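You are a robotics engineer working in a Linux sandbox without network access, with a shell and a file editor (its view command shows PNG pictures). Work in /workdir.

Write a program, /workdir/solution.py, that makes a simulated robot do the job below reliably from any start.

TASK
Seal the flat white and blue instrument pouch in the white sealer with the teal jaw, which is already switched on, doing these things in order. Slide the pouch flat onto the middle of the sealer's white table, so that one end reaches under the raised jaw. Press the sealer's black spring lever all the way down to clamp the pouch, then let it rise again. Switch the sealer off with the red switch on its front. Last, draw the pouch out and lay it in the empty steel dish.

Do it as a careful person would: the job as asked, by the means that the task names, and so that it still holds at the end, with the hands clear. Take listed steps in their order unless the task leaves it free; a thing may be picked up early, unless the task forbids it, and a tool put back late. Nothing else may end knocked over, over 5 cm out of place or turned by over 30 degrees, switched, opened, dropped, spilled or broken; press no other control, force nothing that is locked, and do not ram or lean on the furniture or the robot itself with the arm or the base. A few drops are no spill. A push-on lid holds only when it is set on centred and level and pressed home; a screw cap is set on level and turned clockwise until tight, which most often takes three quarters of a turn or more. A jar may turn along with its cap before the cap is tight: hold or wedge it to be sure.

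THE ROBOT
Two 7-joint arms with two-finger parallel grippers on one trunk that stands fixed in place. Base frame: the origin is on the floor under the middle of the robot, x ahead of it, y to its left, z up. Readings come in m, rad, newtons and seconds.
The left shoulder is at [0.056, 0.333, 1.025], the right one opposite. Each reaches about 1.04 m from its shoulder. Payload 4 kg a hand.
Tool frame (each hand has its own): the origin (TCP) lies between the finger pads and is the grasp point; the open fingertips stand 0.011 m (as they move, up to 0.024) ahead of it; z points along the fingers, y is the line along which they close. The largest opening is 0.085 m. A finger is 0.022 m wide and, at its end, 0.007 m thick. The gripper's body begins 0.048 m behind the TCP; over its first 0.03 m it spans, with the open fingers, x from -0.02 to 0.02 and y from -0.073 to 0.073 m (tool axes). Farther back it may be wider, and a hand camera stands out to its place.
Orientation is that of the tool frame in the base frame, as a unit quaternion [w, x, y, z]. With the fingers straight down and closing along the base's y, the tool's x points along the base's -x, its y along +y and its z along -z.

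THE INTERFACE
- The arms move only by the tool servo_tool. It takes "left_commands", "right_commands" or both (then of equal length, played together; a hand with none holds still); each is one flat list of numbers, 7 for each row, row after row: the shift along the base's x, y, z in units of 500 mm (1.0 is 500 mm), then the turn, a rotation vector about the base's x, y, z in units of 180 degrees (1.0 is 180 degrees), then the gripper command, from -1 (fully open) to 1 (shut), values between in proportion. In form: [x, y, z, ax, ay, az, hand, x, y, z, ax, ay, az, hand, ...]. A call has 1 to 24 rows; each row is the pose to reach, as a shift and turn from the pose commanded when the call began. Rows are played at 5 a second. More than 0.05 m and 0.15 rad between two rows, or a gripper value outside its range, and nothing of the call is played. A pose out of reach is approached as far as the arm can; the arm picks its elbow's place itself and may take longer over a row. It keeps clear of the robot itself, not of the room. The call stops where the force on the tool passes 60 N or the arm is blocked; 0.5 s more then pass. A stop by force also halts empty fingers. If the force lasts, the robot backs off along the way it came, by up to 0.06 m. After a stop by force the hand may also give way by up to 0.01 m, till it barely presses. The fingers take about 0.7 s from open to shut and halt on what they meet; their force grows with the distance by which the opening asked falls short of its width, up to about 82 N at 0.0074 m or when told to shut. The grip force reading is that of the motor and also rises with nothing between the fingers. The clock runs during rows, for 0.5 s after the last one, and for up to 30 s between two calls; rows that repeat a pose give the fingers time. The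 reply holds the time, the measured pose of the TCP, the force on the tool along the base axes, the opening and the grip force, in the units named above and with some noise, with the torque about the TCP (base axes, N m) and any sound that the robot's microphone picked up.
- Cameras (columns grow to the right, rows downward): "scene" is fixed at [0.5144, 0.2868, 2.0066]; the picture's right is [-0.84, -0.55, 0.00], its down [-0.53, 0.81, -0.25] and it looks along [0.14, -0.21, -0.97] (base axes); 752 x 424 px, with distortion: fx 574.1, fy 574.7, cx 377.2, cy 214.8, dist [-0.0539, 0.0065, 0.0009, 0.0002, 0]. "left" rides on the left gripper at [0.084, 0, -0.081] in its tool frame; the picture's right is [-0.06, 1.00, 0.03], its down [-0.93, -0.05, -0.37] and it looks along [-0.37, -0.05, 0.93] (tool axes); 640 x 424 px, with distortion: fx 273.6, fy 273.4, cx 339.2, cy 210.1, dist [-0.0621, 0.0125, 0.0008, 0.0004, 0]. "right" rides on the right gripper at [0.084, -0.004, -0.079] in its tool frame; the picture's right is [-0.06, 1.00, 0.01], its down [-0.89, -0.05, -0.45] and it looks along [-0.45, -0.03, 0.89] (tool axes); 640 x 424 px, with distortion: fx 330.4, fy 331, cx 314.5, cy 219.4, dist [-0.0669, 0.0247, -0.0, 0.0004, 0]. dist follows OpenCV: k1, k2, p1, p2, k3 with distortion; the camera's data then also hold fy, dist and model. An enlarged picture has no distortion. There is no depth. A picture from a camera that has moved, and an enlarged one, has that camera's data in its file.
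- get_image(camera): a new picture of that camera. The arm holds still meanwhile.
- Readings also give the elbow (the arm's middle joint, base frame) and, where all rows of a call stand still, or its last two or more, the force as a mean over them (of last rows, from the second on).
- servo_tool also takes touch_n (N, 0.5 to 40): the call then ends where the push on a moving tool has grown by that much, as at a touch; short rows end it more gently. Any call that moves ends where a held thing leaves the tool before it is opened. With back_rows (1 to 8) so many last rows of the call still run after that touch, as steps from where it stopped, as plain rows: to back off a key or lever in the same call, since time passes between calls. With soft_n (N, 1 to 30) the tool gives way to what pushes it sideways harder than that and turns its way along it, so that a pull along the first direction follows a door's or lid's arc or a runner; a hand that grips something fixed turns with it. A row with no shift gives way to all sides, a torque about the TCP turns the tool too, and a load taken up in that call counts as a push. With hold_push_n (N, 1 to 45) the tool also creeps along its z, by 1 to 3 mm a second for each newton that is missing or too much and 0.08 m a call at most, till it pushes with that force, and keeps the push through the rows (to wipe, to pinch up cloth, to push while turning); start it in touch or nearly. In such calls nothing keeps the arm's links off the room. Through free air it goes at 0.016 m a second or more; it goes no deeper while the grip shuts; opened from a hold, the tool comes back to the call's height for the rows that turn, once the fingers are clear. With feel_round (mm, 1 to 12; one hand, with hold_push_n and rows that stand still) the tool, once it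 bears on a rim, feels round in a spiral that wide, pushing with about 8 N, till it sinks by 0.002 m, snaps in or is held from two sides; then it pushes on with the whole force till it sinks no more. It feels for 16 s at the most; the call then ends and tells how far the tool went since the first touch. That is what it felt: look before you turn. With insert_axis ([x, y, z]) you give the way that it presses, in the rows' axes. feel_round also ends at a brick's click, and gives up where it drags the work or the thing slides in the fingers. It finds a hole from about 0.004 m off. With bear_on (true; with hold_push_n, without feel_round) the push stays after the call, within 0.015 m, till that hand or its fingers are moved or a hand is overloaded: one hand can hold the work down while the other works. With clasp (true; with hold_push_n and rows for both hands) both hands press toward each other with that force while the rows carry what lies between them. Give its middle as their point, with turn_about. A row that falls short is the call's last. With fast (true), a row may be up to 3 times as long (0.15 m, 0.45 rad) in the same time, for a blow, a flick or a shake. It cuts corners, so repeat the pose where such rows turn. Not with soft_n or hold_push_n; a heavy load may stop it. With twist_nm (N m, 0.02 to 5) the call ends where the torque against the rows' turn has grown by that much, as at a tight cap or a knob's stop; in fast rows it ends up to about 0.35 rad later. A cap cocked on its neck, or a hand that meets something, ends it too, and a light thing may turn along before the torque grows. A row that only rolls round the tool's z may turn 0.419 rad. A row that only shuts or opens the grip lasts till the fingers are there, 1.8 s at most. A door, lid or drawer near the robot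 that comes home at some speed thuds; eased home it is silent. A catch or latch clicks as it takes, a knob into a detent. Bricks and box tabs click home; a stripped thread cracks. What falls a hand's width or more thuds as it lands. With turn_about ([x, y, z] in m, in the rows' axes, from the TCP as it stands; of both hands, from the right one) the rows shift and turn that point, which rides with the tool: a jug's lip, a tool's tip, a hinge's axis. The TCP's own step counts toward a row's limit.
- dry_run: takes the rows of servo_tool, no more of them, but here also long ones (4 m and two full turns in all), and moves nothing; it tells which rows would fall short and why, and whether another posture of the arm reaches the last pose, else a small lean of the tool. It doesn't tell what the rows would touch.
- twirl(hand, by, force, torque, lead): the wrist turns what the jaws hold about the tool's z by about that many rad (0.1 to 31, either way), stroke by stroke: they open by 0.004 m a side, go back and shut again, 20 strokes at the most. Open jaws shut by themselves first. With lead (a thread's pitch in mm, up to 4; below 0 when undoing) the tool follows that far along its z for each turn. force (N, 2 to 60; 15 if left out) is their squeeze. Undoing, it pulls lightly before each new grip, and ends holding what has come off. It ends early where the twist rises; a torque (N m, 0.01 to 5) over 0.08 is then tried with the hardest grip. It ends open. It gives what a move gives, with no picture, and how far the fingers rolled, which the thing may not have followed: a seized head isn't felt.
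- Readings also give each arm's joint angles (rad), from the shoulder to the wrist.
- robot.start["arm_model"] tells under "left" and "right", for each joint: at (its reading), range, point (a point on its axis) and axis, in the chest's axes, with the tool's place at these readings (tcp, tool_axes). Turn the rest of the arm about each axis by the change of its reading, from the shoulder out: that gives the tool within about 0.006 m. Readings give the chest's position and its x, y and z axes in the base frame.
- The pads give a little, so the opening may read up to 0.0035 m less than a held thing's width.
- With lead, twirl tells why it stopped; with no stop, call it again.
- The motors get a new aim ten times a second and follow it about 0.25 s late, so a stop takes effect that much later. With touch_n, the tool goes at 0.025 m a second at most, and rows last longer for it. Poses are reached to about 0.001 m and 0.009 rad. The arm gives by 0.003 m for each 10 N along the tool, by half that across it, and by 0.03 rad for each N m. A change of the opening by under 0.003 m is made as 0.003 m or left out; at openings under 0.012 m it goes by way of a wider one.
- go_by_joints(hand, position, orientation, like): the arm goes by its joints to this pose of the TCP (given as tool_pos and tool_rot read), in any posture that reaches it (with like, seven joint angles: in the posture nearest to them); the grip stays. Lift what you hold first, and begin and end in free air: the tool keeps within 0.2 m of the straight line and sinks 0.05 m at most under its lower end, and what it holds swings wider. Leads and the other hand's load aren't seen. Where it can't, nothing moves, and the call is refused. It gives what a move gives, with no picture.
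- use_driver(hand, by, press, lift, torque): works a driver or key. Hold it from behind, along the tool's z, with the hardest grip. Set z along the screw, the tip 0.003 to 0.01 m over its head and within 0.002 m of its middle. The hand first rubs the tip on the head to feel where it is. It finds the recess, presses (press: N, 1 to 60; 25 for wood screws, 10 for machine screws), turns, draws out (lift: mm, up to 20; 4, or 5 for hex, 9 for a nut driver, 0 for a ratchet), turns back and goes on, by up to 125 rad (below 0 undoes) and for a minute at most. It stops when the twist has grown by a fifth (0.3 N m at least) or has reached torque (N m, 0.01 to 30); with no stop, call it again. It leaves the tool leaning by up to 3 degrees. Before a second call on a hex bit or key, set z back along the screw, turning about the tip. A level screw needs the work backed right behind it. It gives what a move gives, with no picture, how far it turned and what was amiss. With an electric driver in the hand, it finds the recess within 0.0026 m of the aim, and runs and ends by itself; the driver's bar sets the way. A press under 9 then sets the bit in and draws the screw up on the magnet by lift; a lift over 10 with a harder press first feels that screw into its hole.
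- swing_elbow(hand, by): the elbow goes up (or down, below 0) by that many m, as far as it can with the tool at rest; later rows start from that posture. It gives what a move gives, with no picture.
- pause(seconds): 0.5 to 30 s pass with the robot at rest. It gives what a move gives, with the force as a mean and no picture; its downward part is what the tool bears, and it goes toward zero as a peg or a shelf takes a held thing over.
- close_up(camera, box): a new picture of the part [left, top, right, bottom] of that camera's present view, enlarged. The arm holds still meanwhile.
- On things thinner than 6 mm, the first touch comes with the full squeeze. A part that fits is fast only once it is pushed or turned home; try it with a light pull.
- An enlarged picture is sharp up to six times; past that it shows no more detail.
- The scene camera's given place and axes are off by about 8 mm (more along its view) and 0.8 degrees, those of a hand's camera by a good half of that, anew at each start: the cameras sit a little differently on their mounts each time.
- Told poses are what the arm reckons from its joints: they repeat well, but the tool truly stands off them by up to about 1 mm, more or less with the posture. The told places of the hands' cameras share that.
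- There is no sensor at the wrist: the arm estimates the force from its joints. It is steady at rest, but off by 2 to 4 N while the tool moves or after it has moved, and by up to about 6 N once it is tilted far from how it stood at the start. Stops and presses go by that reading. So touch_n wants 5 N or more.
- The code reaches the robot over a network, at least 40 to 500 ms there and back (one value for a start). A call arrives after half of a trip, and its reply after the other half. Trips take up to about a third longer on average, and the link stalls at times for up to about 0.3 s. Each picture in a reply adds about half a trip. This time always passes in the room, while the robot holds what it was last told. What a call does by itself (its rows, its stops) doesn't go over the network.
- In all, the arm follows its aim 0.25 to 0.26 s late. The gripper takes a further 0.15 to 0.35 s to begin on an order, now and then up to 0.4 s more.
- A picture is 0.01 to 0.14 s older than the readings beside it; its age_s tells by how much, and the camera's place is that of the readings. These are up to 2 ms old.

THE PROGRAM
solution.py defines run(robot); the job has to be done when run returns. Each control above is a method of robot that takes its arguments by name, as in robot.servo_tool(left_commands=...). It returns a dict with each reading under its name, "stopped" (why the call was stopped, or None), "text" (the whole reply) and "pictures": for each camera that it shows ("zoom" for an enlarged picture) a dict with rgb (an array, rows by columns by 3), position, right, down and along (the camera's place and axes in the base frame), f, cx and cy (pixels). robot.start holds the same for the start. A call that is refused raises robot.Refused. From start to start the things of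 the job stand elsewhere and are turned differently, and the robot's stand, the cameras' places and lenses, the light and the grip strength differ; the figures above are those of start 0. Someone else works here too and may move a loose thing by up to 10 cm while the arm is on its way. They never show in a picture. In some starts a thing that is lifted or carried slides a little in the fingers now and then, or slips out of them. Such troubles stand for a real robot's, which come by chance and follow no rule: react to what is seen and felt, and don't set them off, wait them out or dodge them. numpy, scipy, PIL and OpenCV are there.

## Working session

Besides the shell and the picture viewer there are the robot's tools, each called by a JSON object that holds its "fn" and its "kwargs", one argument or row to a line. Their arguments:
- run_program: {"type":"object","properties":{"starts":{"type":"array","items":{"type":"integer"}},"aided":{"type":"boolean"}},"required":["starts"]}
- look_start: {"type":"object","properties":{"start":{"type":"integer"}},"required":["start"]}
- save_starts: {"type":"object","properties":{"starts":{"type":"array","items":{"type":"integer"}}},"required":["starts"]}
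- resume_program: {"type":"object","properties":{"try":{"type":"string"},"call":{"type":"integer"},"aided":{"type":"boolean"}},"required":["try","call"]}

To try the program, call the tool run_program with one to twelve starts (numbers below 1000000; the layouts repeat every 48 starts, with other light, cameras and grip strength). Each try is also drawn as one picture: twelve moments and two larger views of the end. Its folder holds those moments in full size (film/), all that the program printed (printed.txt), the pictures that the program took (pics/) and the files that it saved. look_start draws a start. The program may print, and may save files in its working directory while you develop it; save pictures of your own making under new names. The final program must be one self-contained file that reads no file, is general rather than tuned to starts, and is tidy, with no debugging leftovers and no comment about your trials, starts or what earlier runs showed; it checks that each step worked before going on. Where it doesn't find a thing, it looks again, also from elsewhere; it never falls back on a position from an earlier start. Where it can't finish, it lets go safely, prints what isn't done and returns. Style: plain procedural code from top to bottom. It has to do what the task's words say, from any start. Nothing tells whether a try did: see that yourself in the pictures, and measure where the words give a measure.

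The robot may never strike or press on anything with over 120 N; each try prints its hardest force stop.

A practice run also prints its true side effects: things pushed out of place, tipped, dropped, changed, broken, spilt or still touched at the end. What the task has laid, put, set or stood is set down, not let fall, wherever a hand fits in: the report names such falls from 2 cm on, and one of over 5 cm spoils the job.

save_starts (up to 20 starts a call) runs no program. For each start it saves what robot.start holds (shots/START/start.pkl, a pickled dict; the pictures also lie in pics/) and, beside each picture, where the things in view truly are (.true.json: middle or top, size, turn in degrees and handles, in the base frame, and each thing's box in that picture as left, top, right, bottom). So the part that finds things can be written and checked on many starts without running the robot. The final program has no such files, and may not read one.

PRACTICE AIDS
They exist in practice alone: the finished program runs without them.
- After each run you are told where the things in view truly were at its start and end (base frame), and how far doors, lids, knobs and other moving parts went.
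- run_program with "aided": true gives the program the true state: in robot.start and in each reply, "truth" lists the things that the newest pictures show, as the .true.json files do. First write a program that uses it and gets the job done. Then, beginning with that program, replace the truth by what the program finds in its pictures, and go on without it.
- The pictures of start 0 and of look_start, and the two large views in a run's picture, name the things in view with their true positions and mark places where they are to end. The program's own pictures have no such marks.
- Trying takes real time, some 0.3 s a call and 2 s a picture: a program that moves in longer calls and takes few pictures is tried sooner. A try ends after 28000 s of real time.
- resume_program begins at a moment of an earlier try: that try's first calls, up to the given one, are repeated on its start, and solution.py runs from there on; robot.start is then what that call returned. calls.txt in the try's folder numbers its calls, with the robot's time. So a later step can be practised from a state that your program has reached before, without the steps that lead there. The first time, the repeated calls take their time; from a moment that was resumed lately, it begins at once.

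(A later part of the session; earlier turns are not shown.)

```bash
cd /workdir; ls; ls src dev runs; wc -l src/*; cat src/build.sh; cat src/p1.py
```

```text
dev
pics
runs
shots
solution.py
src
start0
view
dev:
aid0.py
aid1.py
base.py
cam.py
f1.py
kin.py
lay.py
lg.sh
m1.py
m2.py
m3.py
m4.py
m5.py
m6.py
m7.py
mont.py
pk.py
rl.py
strokes.py
summ.py
t1.py
vision.py

runs:
003_start0
004_start0
005_start0
006_start0
006_start1
006_start13
006_start3
006_start6
006_start7
007_start3
008_start3
009_start0
010_start0
010_start1
010_start13
010_start21
010_start31
010_start4
010_start6
010_start9
011_start0
011_start1
011_start31
011_start6
012_start1

src:
build.sh
collect.py
harness.py
p1.py
p2.py
p3.py
x1.py
    1 src/build.sh
   31 src/collect.py
   61 src/harness.py
  284 src/p1.py
  147 src/p2.py
  389 src/p3.py
   23 src/x1.py
  936 total
cd /workdir/src; if [ "$1" = final ]; then cat p1.py p2.py p3.py > ../solution.py; else cat p1.py p2.py p3.py harness.py $2 > ../solution.py; fi; python3 -m py_compile ../solution.py && wc -l ../solution.py; rm -rf ../__pycache__
"""Seals the instrument pouch, switches the sealer off and lays the pouch in the steel dish.

The pouch is too thin to pinch off a top. So fingertips slide it until one end overhangs, and a hand takes
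that end by its faces. A place is (x, y, z, heading, scale); a pose is (position, rotation) of a TCP.
"""
from types import SimpleNamespace

import cv2
import numpy as np
from scipy.optimize import least_squares
from scipy.spatial.transform import Rotation as Rot

UP = np.array([0.0, 0.0, 1.0])
DEG = np.pi / 180
CELL = 0.0025  # side of a cell in plan views
WIDE, ASTRIDE, AJAR = 0.085, 0.046, 0.03  # openings: to look, to slide the pouch, to take its end
SHALLOW, STEEP = 20 * DEG, 52 * DEG  # slopes of the held pouch: over an edge, over the dish
PARKED = {'left': np.array([0.36, 0.36, 1.13]), 'right': np.array([0.38, -0.33, 1.13])}

# Shapes, in each thing's own axes (ahead, left, up) and before its measured scale.
POUCH_HALF = np.array([0.085, 0.0375])
BLISTER = [(0.065, 0.0), (0.0615, 0.011), (0.036, 0.0185), (0.0, 0.0197), (-0.036, 0.0185), (-0.0615, 0.011)]
DISH_HALF, DISH_FLOOR, DISH_RIM = np.array([0.09, 0.05]), 0.004, 0.016
TABLE_HALF, TABLE_HEIGHT = np.array([0.105, 0.109]), 0.05
LEVER_PIVOT, LEVER_ARM, LEVER_TRAVEL = np.array([0.14, 0, 0.03]), np.array([-0.105, 0, 0.09]), 28 * DEG
ROCKER = np.array([-0.1126, -0.075, -0.022])


# ---------------------------------------------------------------- geometry

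def wrap(angle, period=2 * np.pi):
    return (angle + period / 2) % period - period / 2


def at(place, points):
    """Base-frame position of points given in a place's axes."""
    return place[:3] + place[4] * np.asarray(points, float) @ Rot.from_euler('z', place[3]).as_matrix().T


def within(place, points):
    """Inverse of at()."""
    return (points - place[:3]) @ Rot.from_euler('z', place[3]).as_matrix() / place[4]


def shifted(place, ahead=0.0, left=0.0, up=0.0, turn=0.0):
    return np.r_[at(place, [ahead, left, up]), place[3] + turn, place[4]]


def facing(place, heading):
    """The same place of a two-ended thing, named by the end that points nearer to the heading."""
    return np.r_[place[:3], heading + wrap(place[3] - heading, np.pi), place[4]]


def apart(a, b):
    """How far the pouch's ends travel at most between two places."""
    return np.linalg.norm((a - b)[..., :2], axis=-1) + POUCH_HALF[0] * abs(wrap((a - b)[..., 3], np.pi))


def frame(heading, dip, roll=0.0):
    """Tool rotation with the fingers along a heading and dipped below level; roll 0 has the camera on top."""
    return Rot.from_euler('ZYZ', [heading, np.pi / 2 + dip, np.pi + roll])


def tip_lead(opening):
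    """How far the fingertips stand ahead of the TCP."""
    return np.sqrt(0.0575 ** 2 - (opening / 2 - 0.0056) ** 2) - 0.033


def tips_on(point, heading, dip, opening):
    """Pose in which the lowest edge of the fingertips rests on a point."""
    rotation = frame(heading, dip)
    return point - rotation.apply([-0.011 if dip < 85 * DEG else 0, 0, tip_lead(opening)]), rotation


def drawn_back(pose, back, up=0.0):
    return pose[0] - pose[1].apply([0, 0, back]) + up * UP, pose[1]


def dense(path, step=0.04):
    """The poses after a path's first, with more between them so that they lie a step apart at most."""
    poses = []
    for (a, a_turn), (b, b_turn) in zip(path, path[1:]):
        turn = (b_turn * a_turn.inv()).as_rotvec()
        n = 1 + int(max(np.linalg.norm(b - a) / step, np.linalg.norm(turn) / min(0.13, 7 * step)))
        poses += [(a + (b - a) * i / n, Rot.from_rotvec(turn * i / n) * a_turn) for i in range(1, n + 1)]
    return poses


# ---------------------------------------------------------------- pictures

def project(pic, points):
    d = points - pic['position']
    z = np.maximum(d @ pic['along'], 1e-3)
    x, y = np.clip(d @ pic['right'] / z, -3, 3), np.clip(d @ pic['down'] / z, -3, 3)
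    k1, k2, p1, p2, k3 = pic.get('dist', np.zeros(5))
    r = np.minimum(x * x + y * y, 3.0)
    s = 1 + r * (k1 + r * (k2 + r * k3))
    return np.stack([pic['cx'] + pic['f'] * (x * s + 2 * p1 * x * y + p2 * (r + 2 * x * x)),
                     pic['cy'] + pic.get('fy', pic['f']) * (y * s + p1 * (r + 2 * y * y) + 2 * p2 * x * y)], -1)


def shade(pic, kind):
    """One number a pixel: its brightness, the log of that, or how blue, teal or red it is."""
    r, g, b = cv2.split(cv2.GaussianBlur(np.asarray(pic['rgb'], np.float32), (0, 0), 0.7))
    grey = (r + g + b) / 3 + 15
    if kind == 'light':
        return grey / 128
    if kind == 'log':
        return np.log(grey)
    return {'blue': b - r, 'teal': np.minimum(g, b) - r, 'red': r - np.maximum(g, b)}[kind] / grey


def sample(image, pixels):
    pixels = pixels.astype(np.float32)
    return cv2.remap(image, pixels[..., 0], pixels[..., 1], cv2.INTER_LINEAR, borderMode=cv2.BORDER_REPLICATE)


def in_view(pic, pixels, margin=1):
    rows, columns = pic['rgb'].shape[:2]
    return ((pixels >= margin) & (pixels <= [columns - 1 - margin, rows - 1 - margin])).all(-1)


def patch(plan, x0, x1, y0, y1):
    """For each cell of a plan view, the mean over a rectangle that lies so far from it."""
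    size = [2 * int(abs(d) / CELL / 2) + 1 for d in (x1 - x0, y1 - y0)]
    shift = [-round(c / 2 / CELL) for c in (y0 + y1, x0 + x1)]
    return np.roll(cv2.blur(plan, size), shift, (0, 1))


def rate_pouch(blue, log):
    """A long pale blue blister between white margins, and a deep blue stripe ahead of it."""
    margins = [(x, x + 0.04, s * 0.025, s * 0.035) for x in (-0.055, -0.02, 0.02) for s in (-1, 1)]
    white = np.max([patch(blue, *m) for m in margins + [(-0.082, -0.072, -0.03, 0.03)]], 0)
    blister = np.min([patch(blue, x, x + 0.036, -0.015, 0.015) for x in (-0.054, -0.018, 0.018)], 0)
    stripe = np.min([patch(blue, 0.068, 0.075, s * 0.01, s * 0.034) for s in (-1, 1)], 0)
    even = np.exp(-np.ptp([patch(log, *m) for m in margins], axis=0))
    return even * np.sqrt(np.maximum(blister - white, 0) * np.maximum(stripe - white, 0))


def rate_dish(log):
    """Four sharp rim lines round a smooth floor."""
    gx, gy = [cv2.Sobel(log, -1, i, 1 - i, scale=0.125) for i in (1, 0)]
    ends, sides = np.abs(gx) - np.abs(gy), np.abs(gy) - np.abs(gx)
    rims = [patch(ends, s * 0.083, s * 0.092, -0.035, 0.035) for s in (-1, 1)]
    rims += [patch(sides, 0, e * 0.075, s * 0.043, s * 0.052) for s in (-1, 1) for e in (-1, 1)]
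    floor = patch(np.hypot(gx, gy), -0.06, 0.06, -0.024, 0.024)
    return np.exp(np.mean(np.log(np.maximum(rims, 1e-4)), 0)) - floor


def rate_sealer(table, teal, bar):
    """Two teal cheeks, a teal jaw between them and a black bar above, behind a white table."""
    plain = patch(teal, -0.07, -0.03, -0.08, 0.08)
    cheeks = [patch(teal, 0.095, 0.15, s * 0.145, s * 0.165) for s in (-1, 1)]
    colour = (cheeks[0] + cheeks[1] + patch(teal, 0.06, 0.09, -0.12, 0.12)) / 3 - plain
    black = np.max([patch(bar, 0.027, 0.043, y - 0.03, y + 0.03) for y in (-0.1, 0, 0.1)], 0)
    return np.sqrt(np.maximum(colour, 0) * np.maximum(patch(table, -0.09, -0.01, -0.1, 0.1) - black, 0))


def edge(kind, a, b, n):
    """n points from a to b. Seen from the camera, the shade is higher on the left of that way."""
    a, b = np.array(a, float), np.array(b, float)
    return [(kind, p, p + 0.001 * (b - a) / np.linalg.norm(b - a)) for p in np.linspace(a, b, n)]


def outline(kind, corners, z):
    """Edges of a level polygon: anticlockwise where the shade is higher inside it, else clockwise."""
    corners = [np.array([x, y, z]) for x, y in corners]
    return [point for a, b in zip(corners, corners[1:] + corners[:1])
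            for point in edge(kind, a + 0.15 * (b - a), b - 0.15 * (b - a), 2 + int(np.linalg.norm(b - a) / 0.006))]


def oblong(near, far, half_width):
    return [(near, -half_width), (far, -half_width), (far, half_width), (near, half_width)]


POUCH = dict(name='pouch', layers=[('blue', 0), ('log', 0)], rate=rate_pouch, headings=range(0, 360, 6),
             edges=outline('blue', BLISTER + [(-x, -y) for x, y in BLISTER], 0.001)
             + outline('blue', oblong(0.068, 0.076, 0.0365), 0.001))
DISH = dict(name='dish', layers=[('log', 0.014)], rate=rate_dish, headings=range(0, 180, 4),
            edges=outline('log', oblong(-0.0875, 0.0875, 0.0473)[::-1], 0.015))
SEALER = dict(name='sealer', layers=[('log', 0), ('teal', 0.04), ('log', 0.12)], rate=rate_sealer,
              headings=range(-44, 45, 2),
              edges=outline('blue', oblong(0.072, 0.085, 0.121)[::-1], 0)
              + edge('log', (-0.095, -0.109, -0.002), (0.03, -0.109, -0.002), 20)
              + edge('log', (0.03, 0.109, -0.002), (-0.095, 0.109, -0.002), 20))


def search(pic, thing, zone, extent):
    """The best-rated place for a thing in a level zone."""
    n = int((np.hypot(*extent) + 0.19) / CELL)
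    x, y = np.meshgrid(*[np.arange(-n, n + 1) * CELL] * 2)
    grid = at(zone, np.stack([x, y, 0 * x], -1))
    plans = [sample(shade(pic, kind), project(pic, grid + height * UP)) for kind, height in thing['layers']]
    seen = np.float32(in_view(pic, project(pic, grid)) & (abs(x) <= extent[0]) & (abs(y) <= extent[1]))
    best, place = -np.inf, zone
    for heading in thing['headings']:
        turn = cv2.getRotationMatrix2D((n, n), heading, 1)
        valid, *turned = [cv2.warpAffine(plan, turn, x.shape) for plan in [seen] + plans]
        rating = np.where(valid > 0.5, thing['rate'](*turned), -np.inf)
        cell = np.unravel_index(rating.argmax(), rating.shape)
        if rating[cell] > best:
            best, place = rating[cell], shifted(shifted(zone, turn=heading * DEG), x[cell], y[cell])
    return place


def fit(pic, edges, pixels_of, guess, spread, reaches):
    """Moves a model's edges onto those of the picture. Returns its numbers and the share that matches."""
    kinds, points, ahead = [np.array(column) for column in zip(*edges)]
    images = {kind: shade(pic, kind) for kind in set(kinds)}
    change = np.zeros(len(guess))
    for reach in reaches:
        pixels = pixels_of(guess + change * spread, points)
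        along = pixels_of(guess + change * spread, ahead) - pixels
        normal = along[:, ::-1] * [1, -1] / (np.linalg.norm(along, axis=1, keepdims=True) + 1e-9)
        steps = np.arange(-reach - 1, reach + 1.01, 0.25)
        lines = pixels[:, None] + steps[:, None] * normal[:, None]
        values = sum(sample(image, lines) * (kinds == kind)[:, None] for kind, image in images.items())
        rise = values[:, 8:] - values[:, :-8]
        peak = (rise * (1 - 0.3 * (steps[4:-4] / reach) ** 2)).argmax(1)
        weight = np.maximum(rise, 0) ** 2 * (np.abs(np.arange(rise.shape[1]) - peak[:, None]) <= 6) + 1e-12
        found = pixels + normal * (weight @ steps[4:-4] / weight.sum(1))[:, None]
        usable = in_view(pic, found, 3) & (rise.max(1) > 0.035)

        def misses(c):
            return ((pixels_of(guess + c * spread, points) - found) * normal).sum(1)[usable]

        change = least_squares(lambda c: np.r_[misses(c), 0.5 * c.repeat(4)], change,
                               loss='cauchy', f_scale=max(0.5, reach / 5)).x
    return guess + change * spread, np.sum(np.abs(misses(change)) < 1.5) / len(points)


def tilted(numbers, points):
    """Like at(), for a place that is followed by a pitch and a roll."""
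    return at(numbers, Rot.from_euler('YX', numbers[5:]).apply(points))


def measure(pic, thing, place, height=0.0, size=0.0, tilt=0.0):
    """A thing's place, pitch and roll and the share that matches, given how unsure height, size and tilt are."""
    return fit(pic, thing['edges'], lambda numbers, points: project(pic, tilted(numbers, points)),
               np.r_[place, 0, 0], [0.03, 0.03, height, 0.3, size, tilt, tilt], (14, 7, 4, 2))


def corrected(pic, error):
    """The picture with its camera shifted and turned by six numbers, in the camera's own axes."""
    axes = np.array([pic['right'], pic['down'], pic['along']])
    right, down, along = Rot.from_rotvec(error[3:] @ axes).apply(axes)
    return dict(pic, position=pic['position'] + error[:3] @ axes, right=right, down=down, along=along)


def mount_error(pic, pose, opening):
    """How a hand's camera truly sits, from the outline of its own finger pads, and the share that matches."""
    y, z = opening / 2, tip_lead(opening)
    edges = []
    for a, b, n in [((-0.011, y, z - 0.03), (-0.011, y, z - 0.004), 12), ((-0.008, y, z), (0.008, y, z), 10),
                    ((0.011, y + 0.0014, z - 0.003), (0.011, y + 0.0014, z - 0.025), 10)]:
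        ends = pose[0] + pose[1].apply([a, b, np.multiply(b, (1, -1, 1)), np.multiply(a, (1, -1, 1))])
        edges += edge('light', *ends[:2], n) + edge('light', *ends[2:], n)
    _, points, ahead = [np.array(column) for column in zip(*edges)]
    along = project(pic, ahead) - project(pic, points)
    normal = 3 * along[:, ::-1] * [1, -1] / np.linalg.norm(along, axis=1, keepdims=True)
    shifts = np.mgrid[-14:15, -14:15, -18:19:2].reshape(3, -1).T / 1000
    pixels = project(pic, points - (shifts @ [pic['right'], pic['down'], pic['along']])[:, None])
    log = shade(pic, 'log')
    contrast = np.minimum(sample(log, pixels + normal) - sample(log, pixels - normal), 1.2).mean(1)
    return fit(pic, edges, lambda error, p: project(corrected(pic, error), p),
               np.r_[shifts[contrast.argmax()], 0, 0, 0], [0.01] * 3 + [0.004] * 3, (5, 3, 2))


def front_edge(pic, guess, doubt, half_length, swing):
    """The clearest straight edge across a place, as a place that heads into the counter, and its contrast."""
    log = shade(pic, 'log')
    x, y = np.meshgrid(np.arange(-doubt, doubt, 0.001), np.arange(-half_length, half_length, 0.005))
    best, found = 0.0, guess
    for turn in np.arange(-swing, swing, 0.25 * DEG):
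        place = shifted(guess, turn=turn)
        pixels = project(pic, at(place, np.stack([x, y, 0 * x], -1)))
        plan = cv2.blur(sample(log, pixels), (3, 3))
        steps = [np.abs(np.roll(plan, -k, 1) - np.roll(plan, k, 1)) for k in (3, 8)]
        rating = ((np.minimum(np.minimum(*steps), 0.4) + 0.1 * steps[0]) * in_view(pic, pixels, 6)).mean(0)[8:-8]
        if rating.max() > best:
            best, found = rating.max(), shifted(place, x[0, 8 + rating.argmax()])
    return found, best
```

```bash
cd /workdir; cat src/p2.py
```

```text
# ---------------------------------------------------------------- arm postures

def forward(arm, joints):
    """For many postures at once: the TCP, the tool's axes, and each joint's point and axis."""
    turn, shift = np.tile(np.eye(3), (len(joints), 1, 1)), arm['chest']
    points, axes = [], []
    for j, (axis, point) in enumerate(zip(arm['axis'], arm['point'])):
        points.append(turn @ point + shift)
        axes.append(turn @ axis)
        turn = turn @ Rot.from_rotvec(np.outer(joints[:, j] - arm['at'][j], axis)).as_matrix()
        shift = points[-1] - turn @ point
    return turn @ arm['tcp'] + shift, turn @ arm['tool_axes'].T, np.stack(points, 1), np.stack(axes, 1)


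def solve(arm, joints, pose, steps):
    """Steps postures toward a pose. Returns them, how far each misses, and their elbows' rise over the shoulder."""
    for _ in range(steps):
        tcp, tool, points, axes = forward(arm, joints)
        miss = np.hstack([pose[0] - tcp, 0.3 * (pose[1] * Rot.from_matrix(tool).inv()).as_rotvec()])
        slopes = np.concatenate([np.cross(axes, tcp[:, None] - points), 0.3 * axes], 2)
        change = (slopes @ np.linalg.solve(slopes.swapaxes(1, 2) @ slopes + 1e-4 * np.eye(6), miss[..., None]))[..., 0]
        joints = joints + change / np.maximum(1, np.abs(change).max(1, keepdims=True) / 0.5)
    return joints, np.linalg.norm(miss, axis=1), points[:, 3, 2] - points[:, 1, 2]


def ease(arm, joints, path):
    """How easily each posture runs a path (below 0: not at all): joints off their ends, smooth, elbow high."""
    room, lowest = np.full(len(joints), 0.6), np.inf
    for pose in path[:1] + dense(path):
        after, miss, rise = solve(arm, joints, pose, 4)
        room = np.min([room, (after - arm['range'][:, 0]).min(1), (arm['range'][:, 1] - after).min(1),
                       4 * (rise - 0.05), 0.9 - 1.5 * np.abs(after - joints).max(1), 1 - miss / 0.002], 0)
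        joints, lowest = after, np.minimum(lowest, rise)
    return room * (0.4 + 2 * np.maximum(lowest, 0))


def postures(arm, path, least):
    """Up to three unlike postures at a path's first pose that run it with at least that ease, best first."""
    seeds = np.random.default_rng(0).uniform(*arm['range'].T, (150, 7)) * [0.5, 0.5, 0.5, 1, 1, 1, 1]
    joints = wrap(solve(arm, seeds, path[0], 30)[0])
    rating = ease(arm, joints, path)
    chosen = []
    for i in np.argsort(0.03 * np.abs(joints[:, :3]).sum(1) - rating):
        if rating[i] > least and all(np.abs(joints[i] - other).max() > 1 for other in chosen):
            chosen.append(joints[i])
    return chosen[:3]


# ---------------------------------------------------------------- motion

def pose_of(job, hand):
    return np.array(job.now[hand + '_tool_pos']), Rot.from_quat(np.roll(job.now[hand + '_tool_rot'], -1))


def rows(job, hand, poses):
    position, rotation = pose_of(job, hand)
    return {hand + '_commands': [float(number) for p, r in poses for number in (
        *(p - position) / 0.5, *(r * rotation.inv()).as_rotvec() / np.pi, 1 - 2 * job.opening[hand] / WIDE)]}


def servo(job, hand, path, opening=None, step=0.04, **options):
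    """Plays a path. Returns why the robot stopped on it, or None."""
    if opening is not None:
        job.opening[hand] = opening
    poses = dense([pose_of(job, hand)] + path, step)
    for first in range(0, len(poses), 22):
        job.now = job.robot.servo_tool(**rows(job, hand, poses[first:first + 22]), **options)
        if job.now['stopped']:
            break
    return job.now['stopped']


def move(job, hand, path, **options):
    """Plays a path whose end has to be reached."""
    stopped = servo(job, hand, path, **options)
    position, rotation = pose_of(job, hand)
    if stopped or np.linalg.norm(position - path[-1][0]) > 0.005 or (rotation.inv() * path[-1][1]).magnitude() > 0.05:
        raise RuntimeError(f'the {hand} hand did not get there ({stopped or "out of reach"})')


def grip(job, hand, opening):
    servo(job, hand, [pose_of(job, hand)] * 3, opening)


def by_joints(job, hand, pose, **posture):
    """Goes to a pose by the joints. Returns whether the robot agreed."""
    try:
        job.now = job.robot.go_by_joints(hand=hand, position=pose[0].tolist(),
                                         orientation=np.roll(pose[1].as_quat(), 1).tolist(), **posture)
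    except job.robot.Refused:
        return False
    return True


def park(job, hands=('left', 'right')):
    """Draws hands back from the work and up to their own side."""
    for hand in hands:
        position, rotation = pose_of(job, hand)
        home = PARKED[hand], upright(rotation)
        if position[2] < home[0][2] - 0.1:
            servo(job, hand, [drawn_back((position, rotation), 0.02, home[0][2] - 0.1 - position[2])])
        if np.linalg.norm(position - home[0]) > 0.02:
            servo(job, hand, [home])
        if np.linalg.norm(pose_of(job, hand)[0] - home[0]) > 0.02:
            by_joints(job, hand, home, like=job.now[hand + '_joint angles'])


def upright(rotation):
    """The nearest rotation with the fingers straight down."""
    fingers = rotation.apply(UP)
    return Rot.from_quat([*np.cross(fingers, -UP), 1 - fingers[2]]) * rotation


def in_reach(job, hand, path):
    return 'fall short' not in job.robot.dry_run(**rows(job, hand, path))['text']


def engage(job, choices):
    """Of choices (hand, path, ...), returns the first that a hand runs with ease, and readies that hand for it."""
    for least in (0.2, 0.02):
        for choice in choices:
            hand, path = choice[:2]
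            arm, now = job.arms[hand], np.array([job.now[hand + '_joint angles']])
            if ease(arm, now, [pose_of(job, hand)] + path)[0] > least:
                park(job, set(PARKED) - {hand})
                if in_reach(job, hand, path):
                    return choice
            ready = PARKED[hand], upright(path[0][1])
            for joints in postures(arm, [ready] + path, least):
                park(job)
                if by_joints(job, hand, ready, like=joints.tolist()) and in_reach(job, hand, path):
                    return choice
    raise RuntimeError('no arm reaches there')


def go(job, hand, pose, opening=WIDE):
    engage(job, [(hand, [pose])])
    move(job, hand, [pose], opening=opening)


def touch(job, hand, pose, opening, doubt):
    """Lowers the fingertips onto a surface that is expected at a pose, give or take a height."""
    if not (servo(job, hand, [drawn_back(pose, 0, doubt)], opening, step=0.01, touch_n=8)
            or servo(job, hand, [drawn_back(pose, 0, -doubt)], step=0.0025, touch_n=6)):
        raise RuntimeError('the fingers met nothing where a surface should be')
```

```bash
cd /workdir; cat src/p3.py; cat src/harness.py
```

```text
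# ---------------------------------------------------------------- finding things

def look(job, camera):
    return corrected(job.robot.get_image(camera=camera)['pictures'][camera], job.mounts[camera])


def look_closely(job, camera, pic, point, radius=0.15):
    """An enlarged picture of what lies round a point."""
    half = radius * pic['f'] / ((point - pic['position']) @ pic['along'])
    box = np.clip(project(pic, point) + [[-half], [half]], 0, pic['rgb'].shape[1::-1])
    reply = job.robot.close_up(camera=camera, box=box.astype(int).ravel().tolist())
    return corrected(reply['pictures']['zoom'], job.mounts[camera])


def recognise(pic, thing, near, doubt):
    """The place of a thing that lies within some distance of a guess and at its height, or None."""
    numbers, share = measure(pic, thing, search(pic, thing, near, (doubt, doubt)), size=0.03)
    return numbers[:5] if share > 0.5 and abs(numbers[4] - 1) < 0.12 else None


def find(job, thing, zones):
    """Looks for a thing with the scene camera and, if that doesn't show it, with the hands from several sides."""
    park(job)
    for camera, y in [('scene', None), ('left', 0.25), ('right', -0.05), ('right', -0.3), ('scene', None)]:
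        if camera != 'scene':
            go(job, camera, (np.array([0.46, y, 1.15]), frame(0, 45 * DEG)))
        pic = look(job, camera)
        for zone, extent in zones:
            place = search(pic, thing, zone, extent)
            if in_view(pic, project(pic, place[:3])):
                place = recognise(look_closely(job, camera, pic, place[:3]), thing, place, 0.02)
                if place is not None:
                    return place
    raise RuntimeError(f"the {thing['name']} was not found")


def counter_zone(job):
    return shifted(job.edge, 0.15), (0.17, 0.6)


def calibrate(job, hand, view):
    """Learns how a hand's camera sits, with the bare counter behind the fingers. Returns the picture."""
    best = 0.0, None, None
    for aside in (0, -0.04, 0.04):
        go(job, hand, (view[0] + [0, aside, 0], view[1]))
        pic = job.robot.get_image(camera=hand)['pictures'][hand]
        error, share = mount_error(pic, pose_of(job, hand), job.now[hand + '_opening'])
        if share > best[0]:
            best = share, error, pic
        if share > 0.9:
            break
    if best[0] < 0.55:
        raise RuntimeError(f'the {hand} camera does not show its fingers clearly')
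    job.mounts[hand] = best[1]
    return corrected(best[2], best[1])


def sealer_view(sealer):
    return at(sealer, [-0.17, 0, 0.08]), frame(sealer[3], 33 * DEG)


def survey(job):
    """Measures the sealer and the counter's front edge, and takes their height by touch."""
    rough = find(job, SEALER, [(np.array([0.8, 0, job.now['chest position'][2] - 0.115, 0, 1]), (0.3, 0.55))])
    rough[4] = 1
    guess = np.array([rough[0] - 0.37, 0.05, rough[2] - TABLE_HEIGHT, 0, 1])
    guess, _ = front_edge(look(job, 'scene'), guess, 0.15, 0.42, 25 * DEG)
    calibrate(job, 'right', (at(guess, [0.11, -0.05, 0.16]), frame(guess[3], 40 * DEG)))
    go(job, 'right', (at(guess, [0, -0.05, 0.19]), frame(guess[3], 62 * DEG)))
    edge_pic = look(job, 'right')

    pic = calibrate(job, 'left', sealer_view(rough))
    fits = [measure(pic, SEALER, shifted(rough, x, y), height=0.02) for x in (0, -0.02, 0.02) for y in (0, -0.02, 0.02)]
    sealer, share = max(fits, key=lambda found: found[1])
    if share < 0.7:
        raise RuntimeError('the sealer is not clear in the hand camera')
    spot = tips_on(at(sealer, [-0.05, 0, 0]), sealer[3], 50 * DEG, ASTRIDE)
    go(job, 'left', drawn_back(spot, 0, 0.04), ASTRIDE)
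    touch(job, 'left', spot, ASTRIDE, 0.02)
    sealer[2] += pose_of(job, 'left')[0][2] - spot[0][2]
    move(job, 'left', [drawn_back(spot, 0, 0.04), sealer_view(sealer)])
    sealer, share = measure(pic, SEALER, sealer[:5], size=0.03)
    guess[2] = sealer[2] - TABLE_HEIGHT * sealer[4]
    job.edge, contrast = front_edge(edge_pic, guess, 0.05, 0.25, 5 * DEG)
    job.sealer = sealer[:5]
    if share < 0.7 or contrast < 0.08:
        raise RuntimeError("the sealer or the counter's edge is not clear in the hand cameras")


# ---------------------------------------------------------------- sliding the pouch

def on_table(job, place):
    return bool((np.abs(within(job.sealer, place[:3])[:2]) < TABLE_HALF).all())


def matched(goal, pouch):
    """A goal with the pouch's scale, and with the one of its two headings that is nearer to the pouch's."""
    return np.r_[facing(goal, pouch[3])[:4], pouch[4]]


def crowding(job, places):
    """By how much the pouch at each place comes too near to the dish, the sealer and the counter's edge."""
    ahead, left = np.mgrid[-1:1:7j, -1:1:3j].reshape(2, -1) * POUCH_HALF[:, None]
    cos, sin = np.cos(places[..., 3:4]), np.sin(places[..., 3:4])
    points = places[..., None, :3] + np.stack([cos * ahead - sin * left, sin * ahead + cos * left, 0 * cos * left], -1)
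    total = np.maximum(0, 0.09 - within(job.edge, places[..., :3])[..., 0])
    for thing, half in ((job.dish, DISH_HALF), (job.sealer, TABLE_HALF)):
        total = total + np.maximum(0, 0.025 - (np.abs(within(thing, points)[..., :2]) - half).max(-1).min(-1))
    return total


def next_stop(job, pouch, goal):
    """Where the next stroke ends, on the best of many two-legged routes over the counter."""
    chance = np.random.default_rng(0)
    bends = pouch + chance.random((400, 1)) * (goal - pouch) + chance.normal(size=(400, 5)) * [0.07, 0.07, 0, 0, 0]
    bends = np.vstack([goal, bends[apart(pouch, bends) > 0.03]])
    cost = sum(apart(a, b) * (1 + 100 * crowding(job, np.linspace(a, b, 8)).mean(0))
               for a, b in ((pouch, bends), (bends, goal)))
    cost[1:] += 0.05
    bend = bends[cost.argmin()]
    return pouch + (bend - pouch) / (1 + int(apart(pouch, bend) / 0.16))


def stroke(pouch, target, dip, aligned):
    """Above the pouch, on it, on it at the target, and above that. A leaning hand presses behind the middle."""
    start, end = [tips_on(at(place, [-0.025 if aligned and dip < 85 * DEG else 0, 0, 0.001]),
                          place[3] if aligned else 0, dip, ASTRIDE) for place in (pouch, target)]
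    return [drawn_back(start, 0.07), start, end, drawn_back(end, 0.07)]


def drag(job, hand, path):
    touch(job, hand, path[1], ASTRIDE, 0.012)
    here = pose_of(job, hand)
    servo(job, hand, [here, here, drawn_back(path[2], 0, here[0][2] - path[1][0][2])], step=0.012,
          hold_push_n=job.push, insert_axis=[0, 0, -1])
    servo(job, hand, [drawn_back(pose_of(job, hand), 0.01, 0.015)])


def slide(job, goal, tolerance):
    """Slides the pouch to a place in strokes, with two fingertips astride its blister, and looks after each."""
    for _ in range(15):
        pouch, job.pouch = job.pouch, None
        goal = matched(goal, pouch)
        if on_table(job, goal):
            target, styles = goal, [('left', 50 * DEG, True)]
        else:
            hands = sorted(PARKED, key=lambda h: -np.linalg.norm(pose_of(job, h)[0] - PARKED[h]))
            target = next_stop(job, pouch, goal)
            styles = [(hand, *style) for style in ((90 * DEG, True), (55 * DEG, False)) for hand in hands]
        hand, path, style = engage(job, [(hand, stroke(pouch, target, *style), style) for hand, *style in styles])
        move(job, hand, path[:1], opening=WIDE)
        seen = recognise(look(job, hand), POUCH, pouch, 0.13)
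        if seen is None:
            raise RuntimeError('the pouch is not where it was')
        job.pouch = facing(seen, pouch[3])
        if apart(job.pouch, goal) < tolerance:
            return
        if apart(job.pouch, pouch) < 0.03:
            drag(job, hand, stroke(job.pouch, target, *style))
            job.pouch = target
    raise RuntimeError('the pouch does not slide to its place')


# ---------------------------------------------------------------- carrying the pouch

def propped(place, slope, dip, opening, side, depth=0.017, lift=0.0):
    """Pose in which the lower finger props up the near end of a pouch whose far end stays where it lies."""
    near = at(place, POUCH_HALF[0] * np.array([1 - 2 * np.cos(slope), 0, 2 * np.sin(slope)])) + lift * UP
    return (near + frame(place[3], dip).apply([opening / 2, 0, depth - tip_lead(opening)]),
            frame(place[3], dip, side * 90 * DEG))


def scoop(place, side):
    """From above and behind an overhanging end to under it, and up till the pouch lies along the fingers."""
    return ([propped(shifted(place, back), 0, SHALLOW, AJAR, side, lift=lift)
             for back, lift in ((-0.05, 0.1), (-0.035, -0.006), (0, -0.006))]
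            + [propped(place, slope * DEG, SHALLOW, AJAR, side) for slope in (0, 7.5, 15)])


def carry(job, source, target, slope, side):
    """From a grip at one place to above another, with the pouch's far end just higher than the sealer's table."""
    middle = (source + target) / 2
    middle[:3] = at(job.edge, np.minimum(within(job.edge, middle[:3]), [0.13, np.inf, np.inf]))
    return [propped(place, dip, dip, 0, side, lift=job.sealer[2] + 0.012 - place[2])
            for place, dip in ((source, SHALLOW), (middle, (SHALLOW + slope) / 2), (target, slope))]


def lowering(place, side):
    """Stands the far end on a place, lets the near end down on the lower finger, and draws the finger out."""
    ahead = shifted(place, 0.002)
    return ([propped(shifted(place, -0.004), STEEP, STEEP, 0, side, lift=0.001)]
            + [propped(ahead, slope * DEG, STEEP, ASTRIDE, side, depth) for slope, depth in
               ((44, 0.018), (34, 0.018), (24, 0.018), (14, 0.018), (10, 0.012), (8, 0.008), (8, -0.02))])


def take(job, hand, side):
    """Takes the pouch's overhanging end by its faces."""
    path, job.pouch = scoop(job.pouch, side), None
    move(job, hand, path[:2], opening=AJAR, step=0.03)
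    if not servo(job, hand, path[2:], step=0.01, touch_n=10):
        grip(job, hand, 0)
        if job.now[hand + '_opening'] > 0.0003:
            job.holder = hand, side
            return
        grip(job, hand, AJAR)
        servo(job, hand, path[:1:-1], step=0.01)
    servo(job, hand, path[1::-1])
    raise RuntimeError('the fingers missed the pouch')


def front_of_table(job, turn):
    """Where the pouch lies on the sealer's table with its near end overhanging."""
    return shifted(shifted(job.sealer, -TABLE_HALF[0] - 0.035, turn=turn), POUCH_HALF[0])


def bring_to_edge(job):
    """Slides the pouch, clear of the dish, till one end overhangs the counter's front edge."""
    job.pouch = facing(job.pouch, -60 * DEG)
    spots = np.array([[shifted(job.edge, 0.1, y - job.edge[1], turn=turn) for turn in np.arange(0, 3.1, 0.4)]
                      for y in np.arange(0.06, 0.3, 0.02)])
    spot = spots[(crowding(job, spots).max(1) + 0.1 * spots[:, 0, 1]).argmin(), 0]
    station = shifted(spot, -0.065)
    spot[3] = station[3] = np.clip(3 * (spot[1] - 0.1), job.edge[3], 0.5)
    slide(job, spot, 0.025)
    slide(job, station, 0.008)
    job.pouch = facing(job.pouch, station[3])


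def locate_pouch(job):
    if job.pouch is None:
        job.pouch = find(job, POUCH, [counter_zone(job), (shifted(job.sealer, -0.04), (0.07, 0.11))])
        job.pouch[2] = job.sealer[2] if on_table(job, job.pouch) else job.edge[2]
    job.pouch = facing(job.pouch, job.sealer[3])


# ---------------------------------------------------------------- the steps

def insert_pouch(job):
    """Sets the pouch on the front of the sealer's table and slides it to the middle, one end under the jaw."""
    job.dish = find(job, DISH, [counter_zone(job)])
    locate_pouch(job)
    if not on_table(job, job.pouch):
        bring_to_edge(job)
        targets = [matched(front_of_table(job, turn * DEG), job.pouch) for turn in (0, 15, 30)]
        _, path, target = engage(job, [('right', scoop(job.pouch, 1) + carry(job, job.pouch, target, SHALLOW, 1)
                                        + scoop(target, 1)[::-1], target) for target in targets])
        way = carry(job, job.pouch, target, SHALLOW, 1) + [propped(target, SHALLOW, SHALLOW, 0, 1, lift=0.001)]
        take(job, 'right', 1)
        move(job, 'right', way, step=0.025)
        grip(job, 'right', AJAR)
        job.holder, job.pouch = None, target
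        move(job, 'right', scoop(target, 1)[::-1], step=0.012)
    job.handover = job.pouch
    slide(job, job.sealer, 0.004)


def lever_pose(sealer, angle):
    """The shut fingers lying across the lever's bar."""
    rotation = frame(sealer[3], 30 * DEG)
    return at(sealer, LEVER_PIVOT + Rot.from_euler('y', -angle).apply(LEVER_ARM)) + rotation.apply([0.022, 0, 0]), rotation


def lever_angle(job):
    position, rotation = pose_of(job, 'left')
    arm = within(job.sealer, position - rotation.apply([0.022, 0, 0])) - LEVER_PIVOT
    return np.arctan2(arm[2], arm[0]) - np.arctan2(LEVER_ARM[2], LEVER_ARM[0])


def press_lever(job):
    """Presses the lever down to its stop, holds it there a moment, and lets it rise under the fingers."""
    arc = [lever_pose(job.sealer, angle) for angle in np.linspace(-8 * DEG, LEVER_TRAVEL - 3 * DEG, 5)]
    approach = [sealer_view(job.sealer), lever_pose(shifted(job.sealer, -0.1), -8 * DEG), arc[0]]
    engage(job, [('left', approach + arc)])
    move(job, 'left', approach, opening=0)
    servo(job, 'left', arc + arc[-1:] * 2, step=0.008)
    angles = [lever_angle(job)]
    for _ in range(4):
        push = float(np.clip(job.now['left_ft_force'][2] + 8, 12, 45))
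        servo(job, 'left', [pose_of(job, 'left')] * 6, hold_push_n=push, insert_axis=[0, 0, -1])
        angles.append(lever_angle(job))
        if angles[-1] - angles[-2] < 0.7 * DEG:
            break
    print('lever', np.round(np.array(angles) / DEG, 1))
    servo(job, 'left', arc[::-1], step=0.01)
    move(job, 'left', approach[::-1])
    if max(angles) < LEVER_TRAVEL - 2 * DEG:
        raise RuntimeError('the lever did not go all the way down')


def see_rocker(job):
    """Where across the sealer's front the red rocker is, and how tall it looks from above: less once it is off."""
    move(job, 'left', [(at(job.sealer, ROCKER + [-0.052, 0, 0.032]), frame(job.sealer[3], 30 * DEG))], opening=0)
    pic = look(job, 'left')
    y, z = np.meshgrid(np.arange(-0.02, 0.02, 0.0005), np.arange(-0.025, 0.04, 0.0005))
    red = sample(shade(pic, 'red'), project(pic, at(job.sealer, ROCKER + np.stack([0 * y, y, z], -1))))
    rocker = red > max(0.4, 0.4 * red.max())
    if rocker.sum() < 300:
        raise RuntimeError('the red switch is not in sight')
    print('rocker', y[rocker].mean().round(4), np.percentile(z[rocker], [1, 99]), red.max())
    return y[rocker].mean(), np.ptp(np.percentile(z[rocker], [1, 99]))


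def switch_off(job):
    """Pushes the rocker's lower half in with a corner of the shut fingers, no harder than it takes."""
    rotation = frame(job.sealer[3], 55 * DEG)

    def push(aside):
        return [(at(job.sealer, ROCKER + [ahead, aside, up]) - rotation.apply([0.011, 0, tip_lead(0)]), rotation)
                for ahead, up in ((-0.014, -0.007), (-0.003, -0.007), (0.002, -0.009), (0.018, -0.011))]

    engage(job, [('left', [sealer_view(job.sealer)] + push(0))])
    move(job, 'left', [sealer_view(job.sealer)], opening=0)
    aside, before = see_rocker(job)
    for force in (8, 16, 28, 40):
        move(job, 'left', push(aside)[:1], step=0.02)
        servo(job, 'left', push(aside), step=0.002, touch_n=force)
        move(job, 'left', push(aside)[:1], step=0.02)
        aside, height = see_rocker(job)
        if height < 0.88 * before:
            move(job, 'left', [sealer_view(job.sealer)])
            return
    raise RuntimeError('the switch did not go over')


def in_dish(job, hand):
    """Looks down into the dish. Returns whether the pouch lies in it."""
    go(job, hand, dish_view(job.dish))
    pic = look(job, hand)
    dish, share = measure(pic, DISH, job.dish)
    pouch, share = measure(pic, POUCH, search(pic, POUCH, shifted(dish, up=DISH_FLOOR), (0.06, 0.06)), height=0.02, tilt=0.2)
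    corners = within(dish, tilted(pouch, [(x, y, 0) for x, y in oblong(-POUCH_HALF[0], *POUCH_HALF)]))
    print('corners', (corners * 1000).round().tolist())
    return share > 0.7 and (np.abs(corners) < np.r_[DISH_HALF + 0.002, DISH_RIM - 0.003]).all()


def dish_view(dish):
    return dish[:3] + [-0.05, 0, 0.11], frame(0, 65 * DEG)


def lay_in_dish(job):
    """Draws the pouch out from under the jaw, takes it and lays it in the dish."""
    locate_pouch(job)
    if on_table(job, job.pouch):
        slide(job, job.handover, 0.006)
    else:
        bring_to_edge(job)
    job.dish = find(job, DISH, [counter_zone(job)])
    go(job, 'right', dish_view(job.dish))
    dish = recognise(look(job, 'right'), DISH, job.dish, 0.13)
    if dish is None:
        raise RuntimeError('the dish is not where it was')
    job.dish = facing(dish, -25 * DEG)
    choices = []
    for hand in ('right', 'left'):
        for turn in (0, np.pi, -np.pi):
            target = np.r_[shifted(job.dish, up=DISH_FLOOR, turn=turn)[:4], job.pouch[4]]
            side = 1 if target[3] < 30 * DEG else -1
            if abs(target[3]) < 135 * DEG:
                way = carry(job, job.pouch, target, STEEP, side)
                choices.append((hand, scoop(job.pouch, side) + way + lowering(target, side), way, target, side))
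    hand, _, way, target, side = engage(job, choices)
    take(job, hand, side)
    move(job, hand, way, step=0.025)
    recognise(look(job, hand), DISH, job.dish, 0.13)
    look_closely(job, 'scene', job.robot.start['pictures']['scene'], target[:3] + 0.06 * UP)
    path = lowering(target, side)
    move(job, hand, path[:1], step=0.008, touch_n=8)
    grip(job, hand, 0.024)
    job.holder = None
    move(job, hand, path[1:2] * 3, opening=ASTRIDE, step=0.006)
    move(job, hand, path[2:], step=0.007)
    move(job, hand, [drawn_back(path[-1], 0.02, 0.08)])
    if not in_dish(job, 'right'):
        print('NOT IN DISH')


def run(robot):
    arms = {hand: {key: np.array(value, float) for key, value in
                   dict(robot.start['arm_model'][hand], chest=robot.start['chest position']).items()} for hand in PARKED}
    job = SimpleNamespace(robot=robot, now=robot.start, arms=arms, opening=dict.fromkeys(PARKED, WIDE), push=5,
                          mounts=dict.fromkeys(['left', 'right', 'scene'], np.zeros(6)), pouch=None, holder=None)
    for step in (survey, insert_pouch, press_lever, switch_off, lay_in_dish):
        try:
            step(job)
        except (RuntimeError, robot.Refused) as trouble:
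            print('FAILED', step.__name__, trouble)
            look(job, 'scene')
            return
    park(job)


import json as _json, time as _time, sys as _sys, traceback as _tb
_LOG = open('log.txt', 'w', buffering=1)
_TR = {}
def _log(*a): print(*a, file=_LOG)
def _where():
    f = _sys._getframe(2); n = []
    while f:
        if not f.f_code.co_name.startswith('_') and f.f_code.co_name in globals(): n.append(f.f_code.co_name)
        f = f.f_back
    return '/'.join([x for x in n[::-1] if x not in ('run', 'servo', 'move', 'attempt')])
class _Proxy:
    def __init__(s, r):
        s.r = r; s.start = r.start; s.Refused = r.Refused; s.n = 0; s._p = None; s.last = {}
        for t in r.start.get('truth') or []: _TR[t['name']] = t
    def __getattr__(s, name):
        def _call(**kw):
            s.n += 1
            try: r = getattr(s.r, name)(**kw)
            except s.Refused as e:
                _log(s.n, _where(), name, 'REFUSED', e); raise
            for t in r.get('truth') or []: _TR[t['name']] = t
            h = kw.get('hand') or ('left' if 'left_commands' in kw else 'right')
            if 'clock' in r:
                s.last = {k: v for k, v in r.items() if k not in ('pictures', 'truth', 'text')}
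                _log(s.n, _where(), name[:3], h[0], r['clock'], np.round(r[h + '_tool_pos'], 4).tolist(), 'F', r[h + '_ft_force'], 'o', r[h + '_opening'], r[h + '_gripper_force'], 'q', np.round(r[h + '_joint angles'], 1).tolist(), r.get('heard') or '', (r['stopped'] or '')[:110], *[v for k, v in r.items() if 'reach' in k])
                p = _TR.get('instrument pouch')
                if p and p != getattr(s, '_p'):
                    s._p = p; R = Rot.from_quat(np.roll(r[h + '_tool_rot'], -1))
                    _log('      TRUE', p['centre'], p['yaw'] + 90, p['tilt'], p['foot_top_z'], 'intool', (1000 * R.inv().apply(np.array(p['centre']) - r[h + '_tool_pos'])).round(0))
                if 'lever' in _where() and _TR: _log('      LEVER', _TR['sealer lever']['now'])
            elif name == 'dry_run':
                if 'short' in r['text']: _log(s.n, _where(), 'DRY', r['text'][:200])
            else:
                p = _TR.get('instrument pouch'); d = _TR.get('instrument dish')
                _log(s.n, _where(), name, kw['camera'], *(['P', p['centre'], p['yaw'] + 90, p['tilt'], p['foot_top_z'], 'D', d['centre'], d['yaw']] if p else []))
                with open('pics.jsonl', 'a') as f: print(_json.dumps(dict(n=s.n, where=_where(), cam=kw['camera'], kind=name, now=s.last, truth=_TR)), file=f)
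            return r
        return _call
_measure = measure
def measure(pic, thing, place, **kw):
    v, k = _measure(pic, thing, place, **kw)
    t = _TR.get({'pouch': 'instrument pouch', 'dish': 'instrument dish', 'sealer': 'sealer table'}[thing['name']]); e = ''
    if t:
        c = t.get('top') or t['centre'][:2] + [t['foot_top_z'][0]]
        e = 'err %s %.1f' % (((v[:3] - c) * 1000).round(1), wrap(v[3] / DEG - t['yaw'] - (0 if thing['name'] == 'dish' else 90), 180))
    _log('   MEASURE', thing['name'], v[:3].round(4), 'hd %.1f sc %.3f tilt %.1f %.1f share %.2f' % (v[3] / DEG, v[4], v[5] / DEG, v[6] / DEG, k), e)
    return v, k
_mount = mount_error
def mount_error(*a):
    e, k = _mount(*a); _log('   MOUNT', (e[:3] * 1000).round(1), (e[3:] / DEG).round(2), 'share %.2f' % k); return e, k
_fe = front_edge
def front_edge(*a):
    e, k = _fe(*a); _log('   EDGE', e.round(3), 'x@0.1 %.3f' % (e[0] - np.tan(e[3]) * (0.1 - e[1])), 'contrast %.2f' % k); return e, k
_run = run
def run(robot):
    t = _time.process_time()
    try: _run(_Proxy(robot))
    except Exception: _log(_tb.format_exc()); raise
    _log('cpu', _time.process_time() - t)
```

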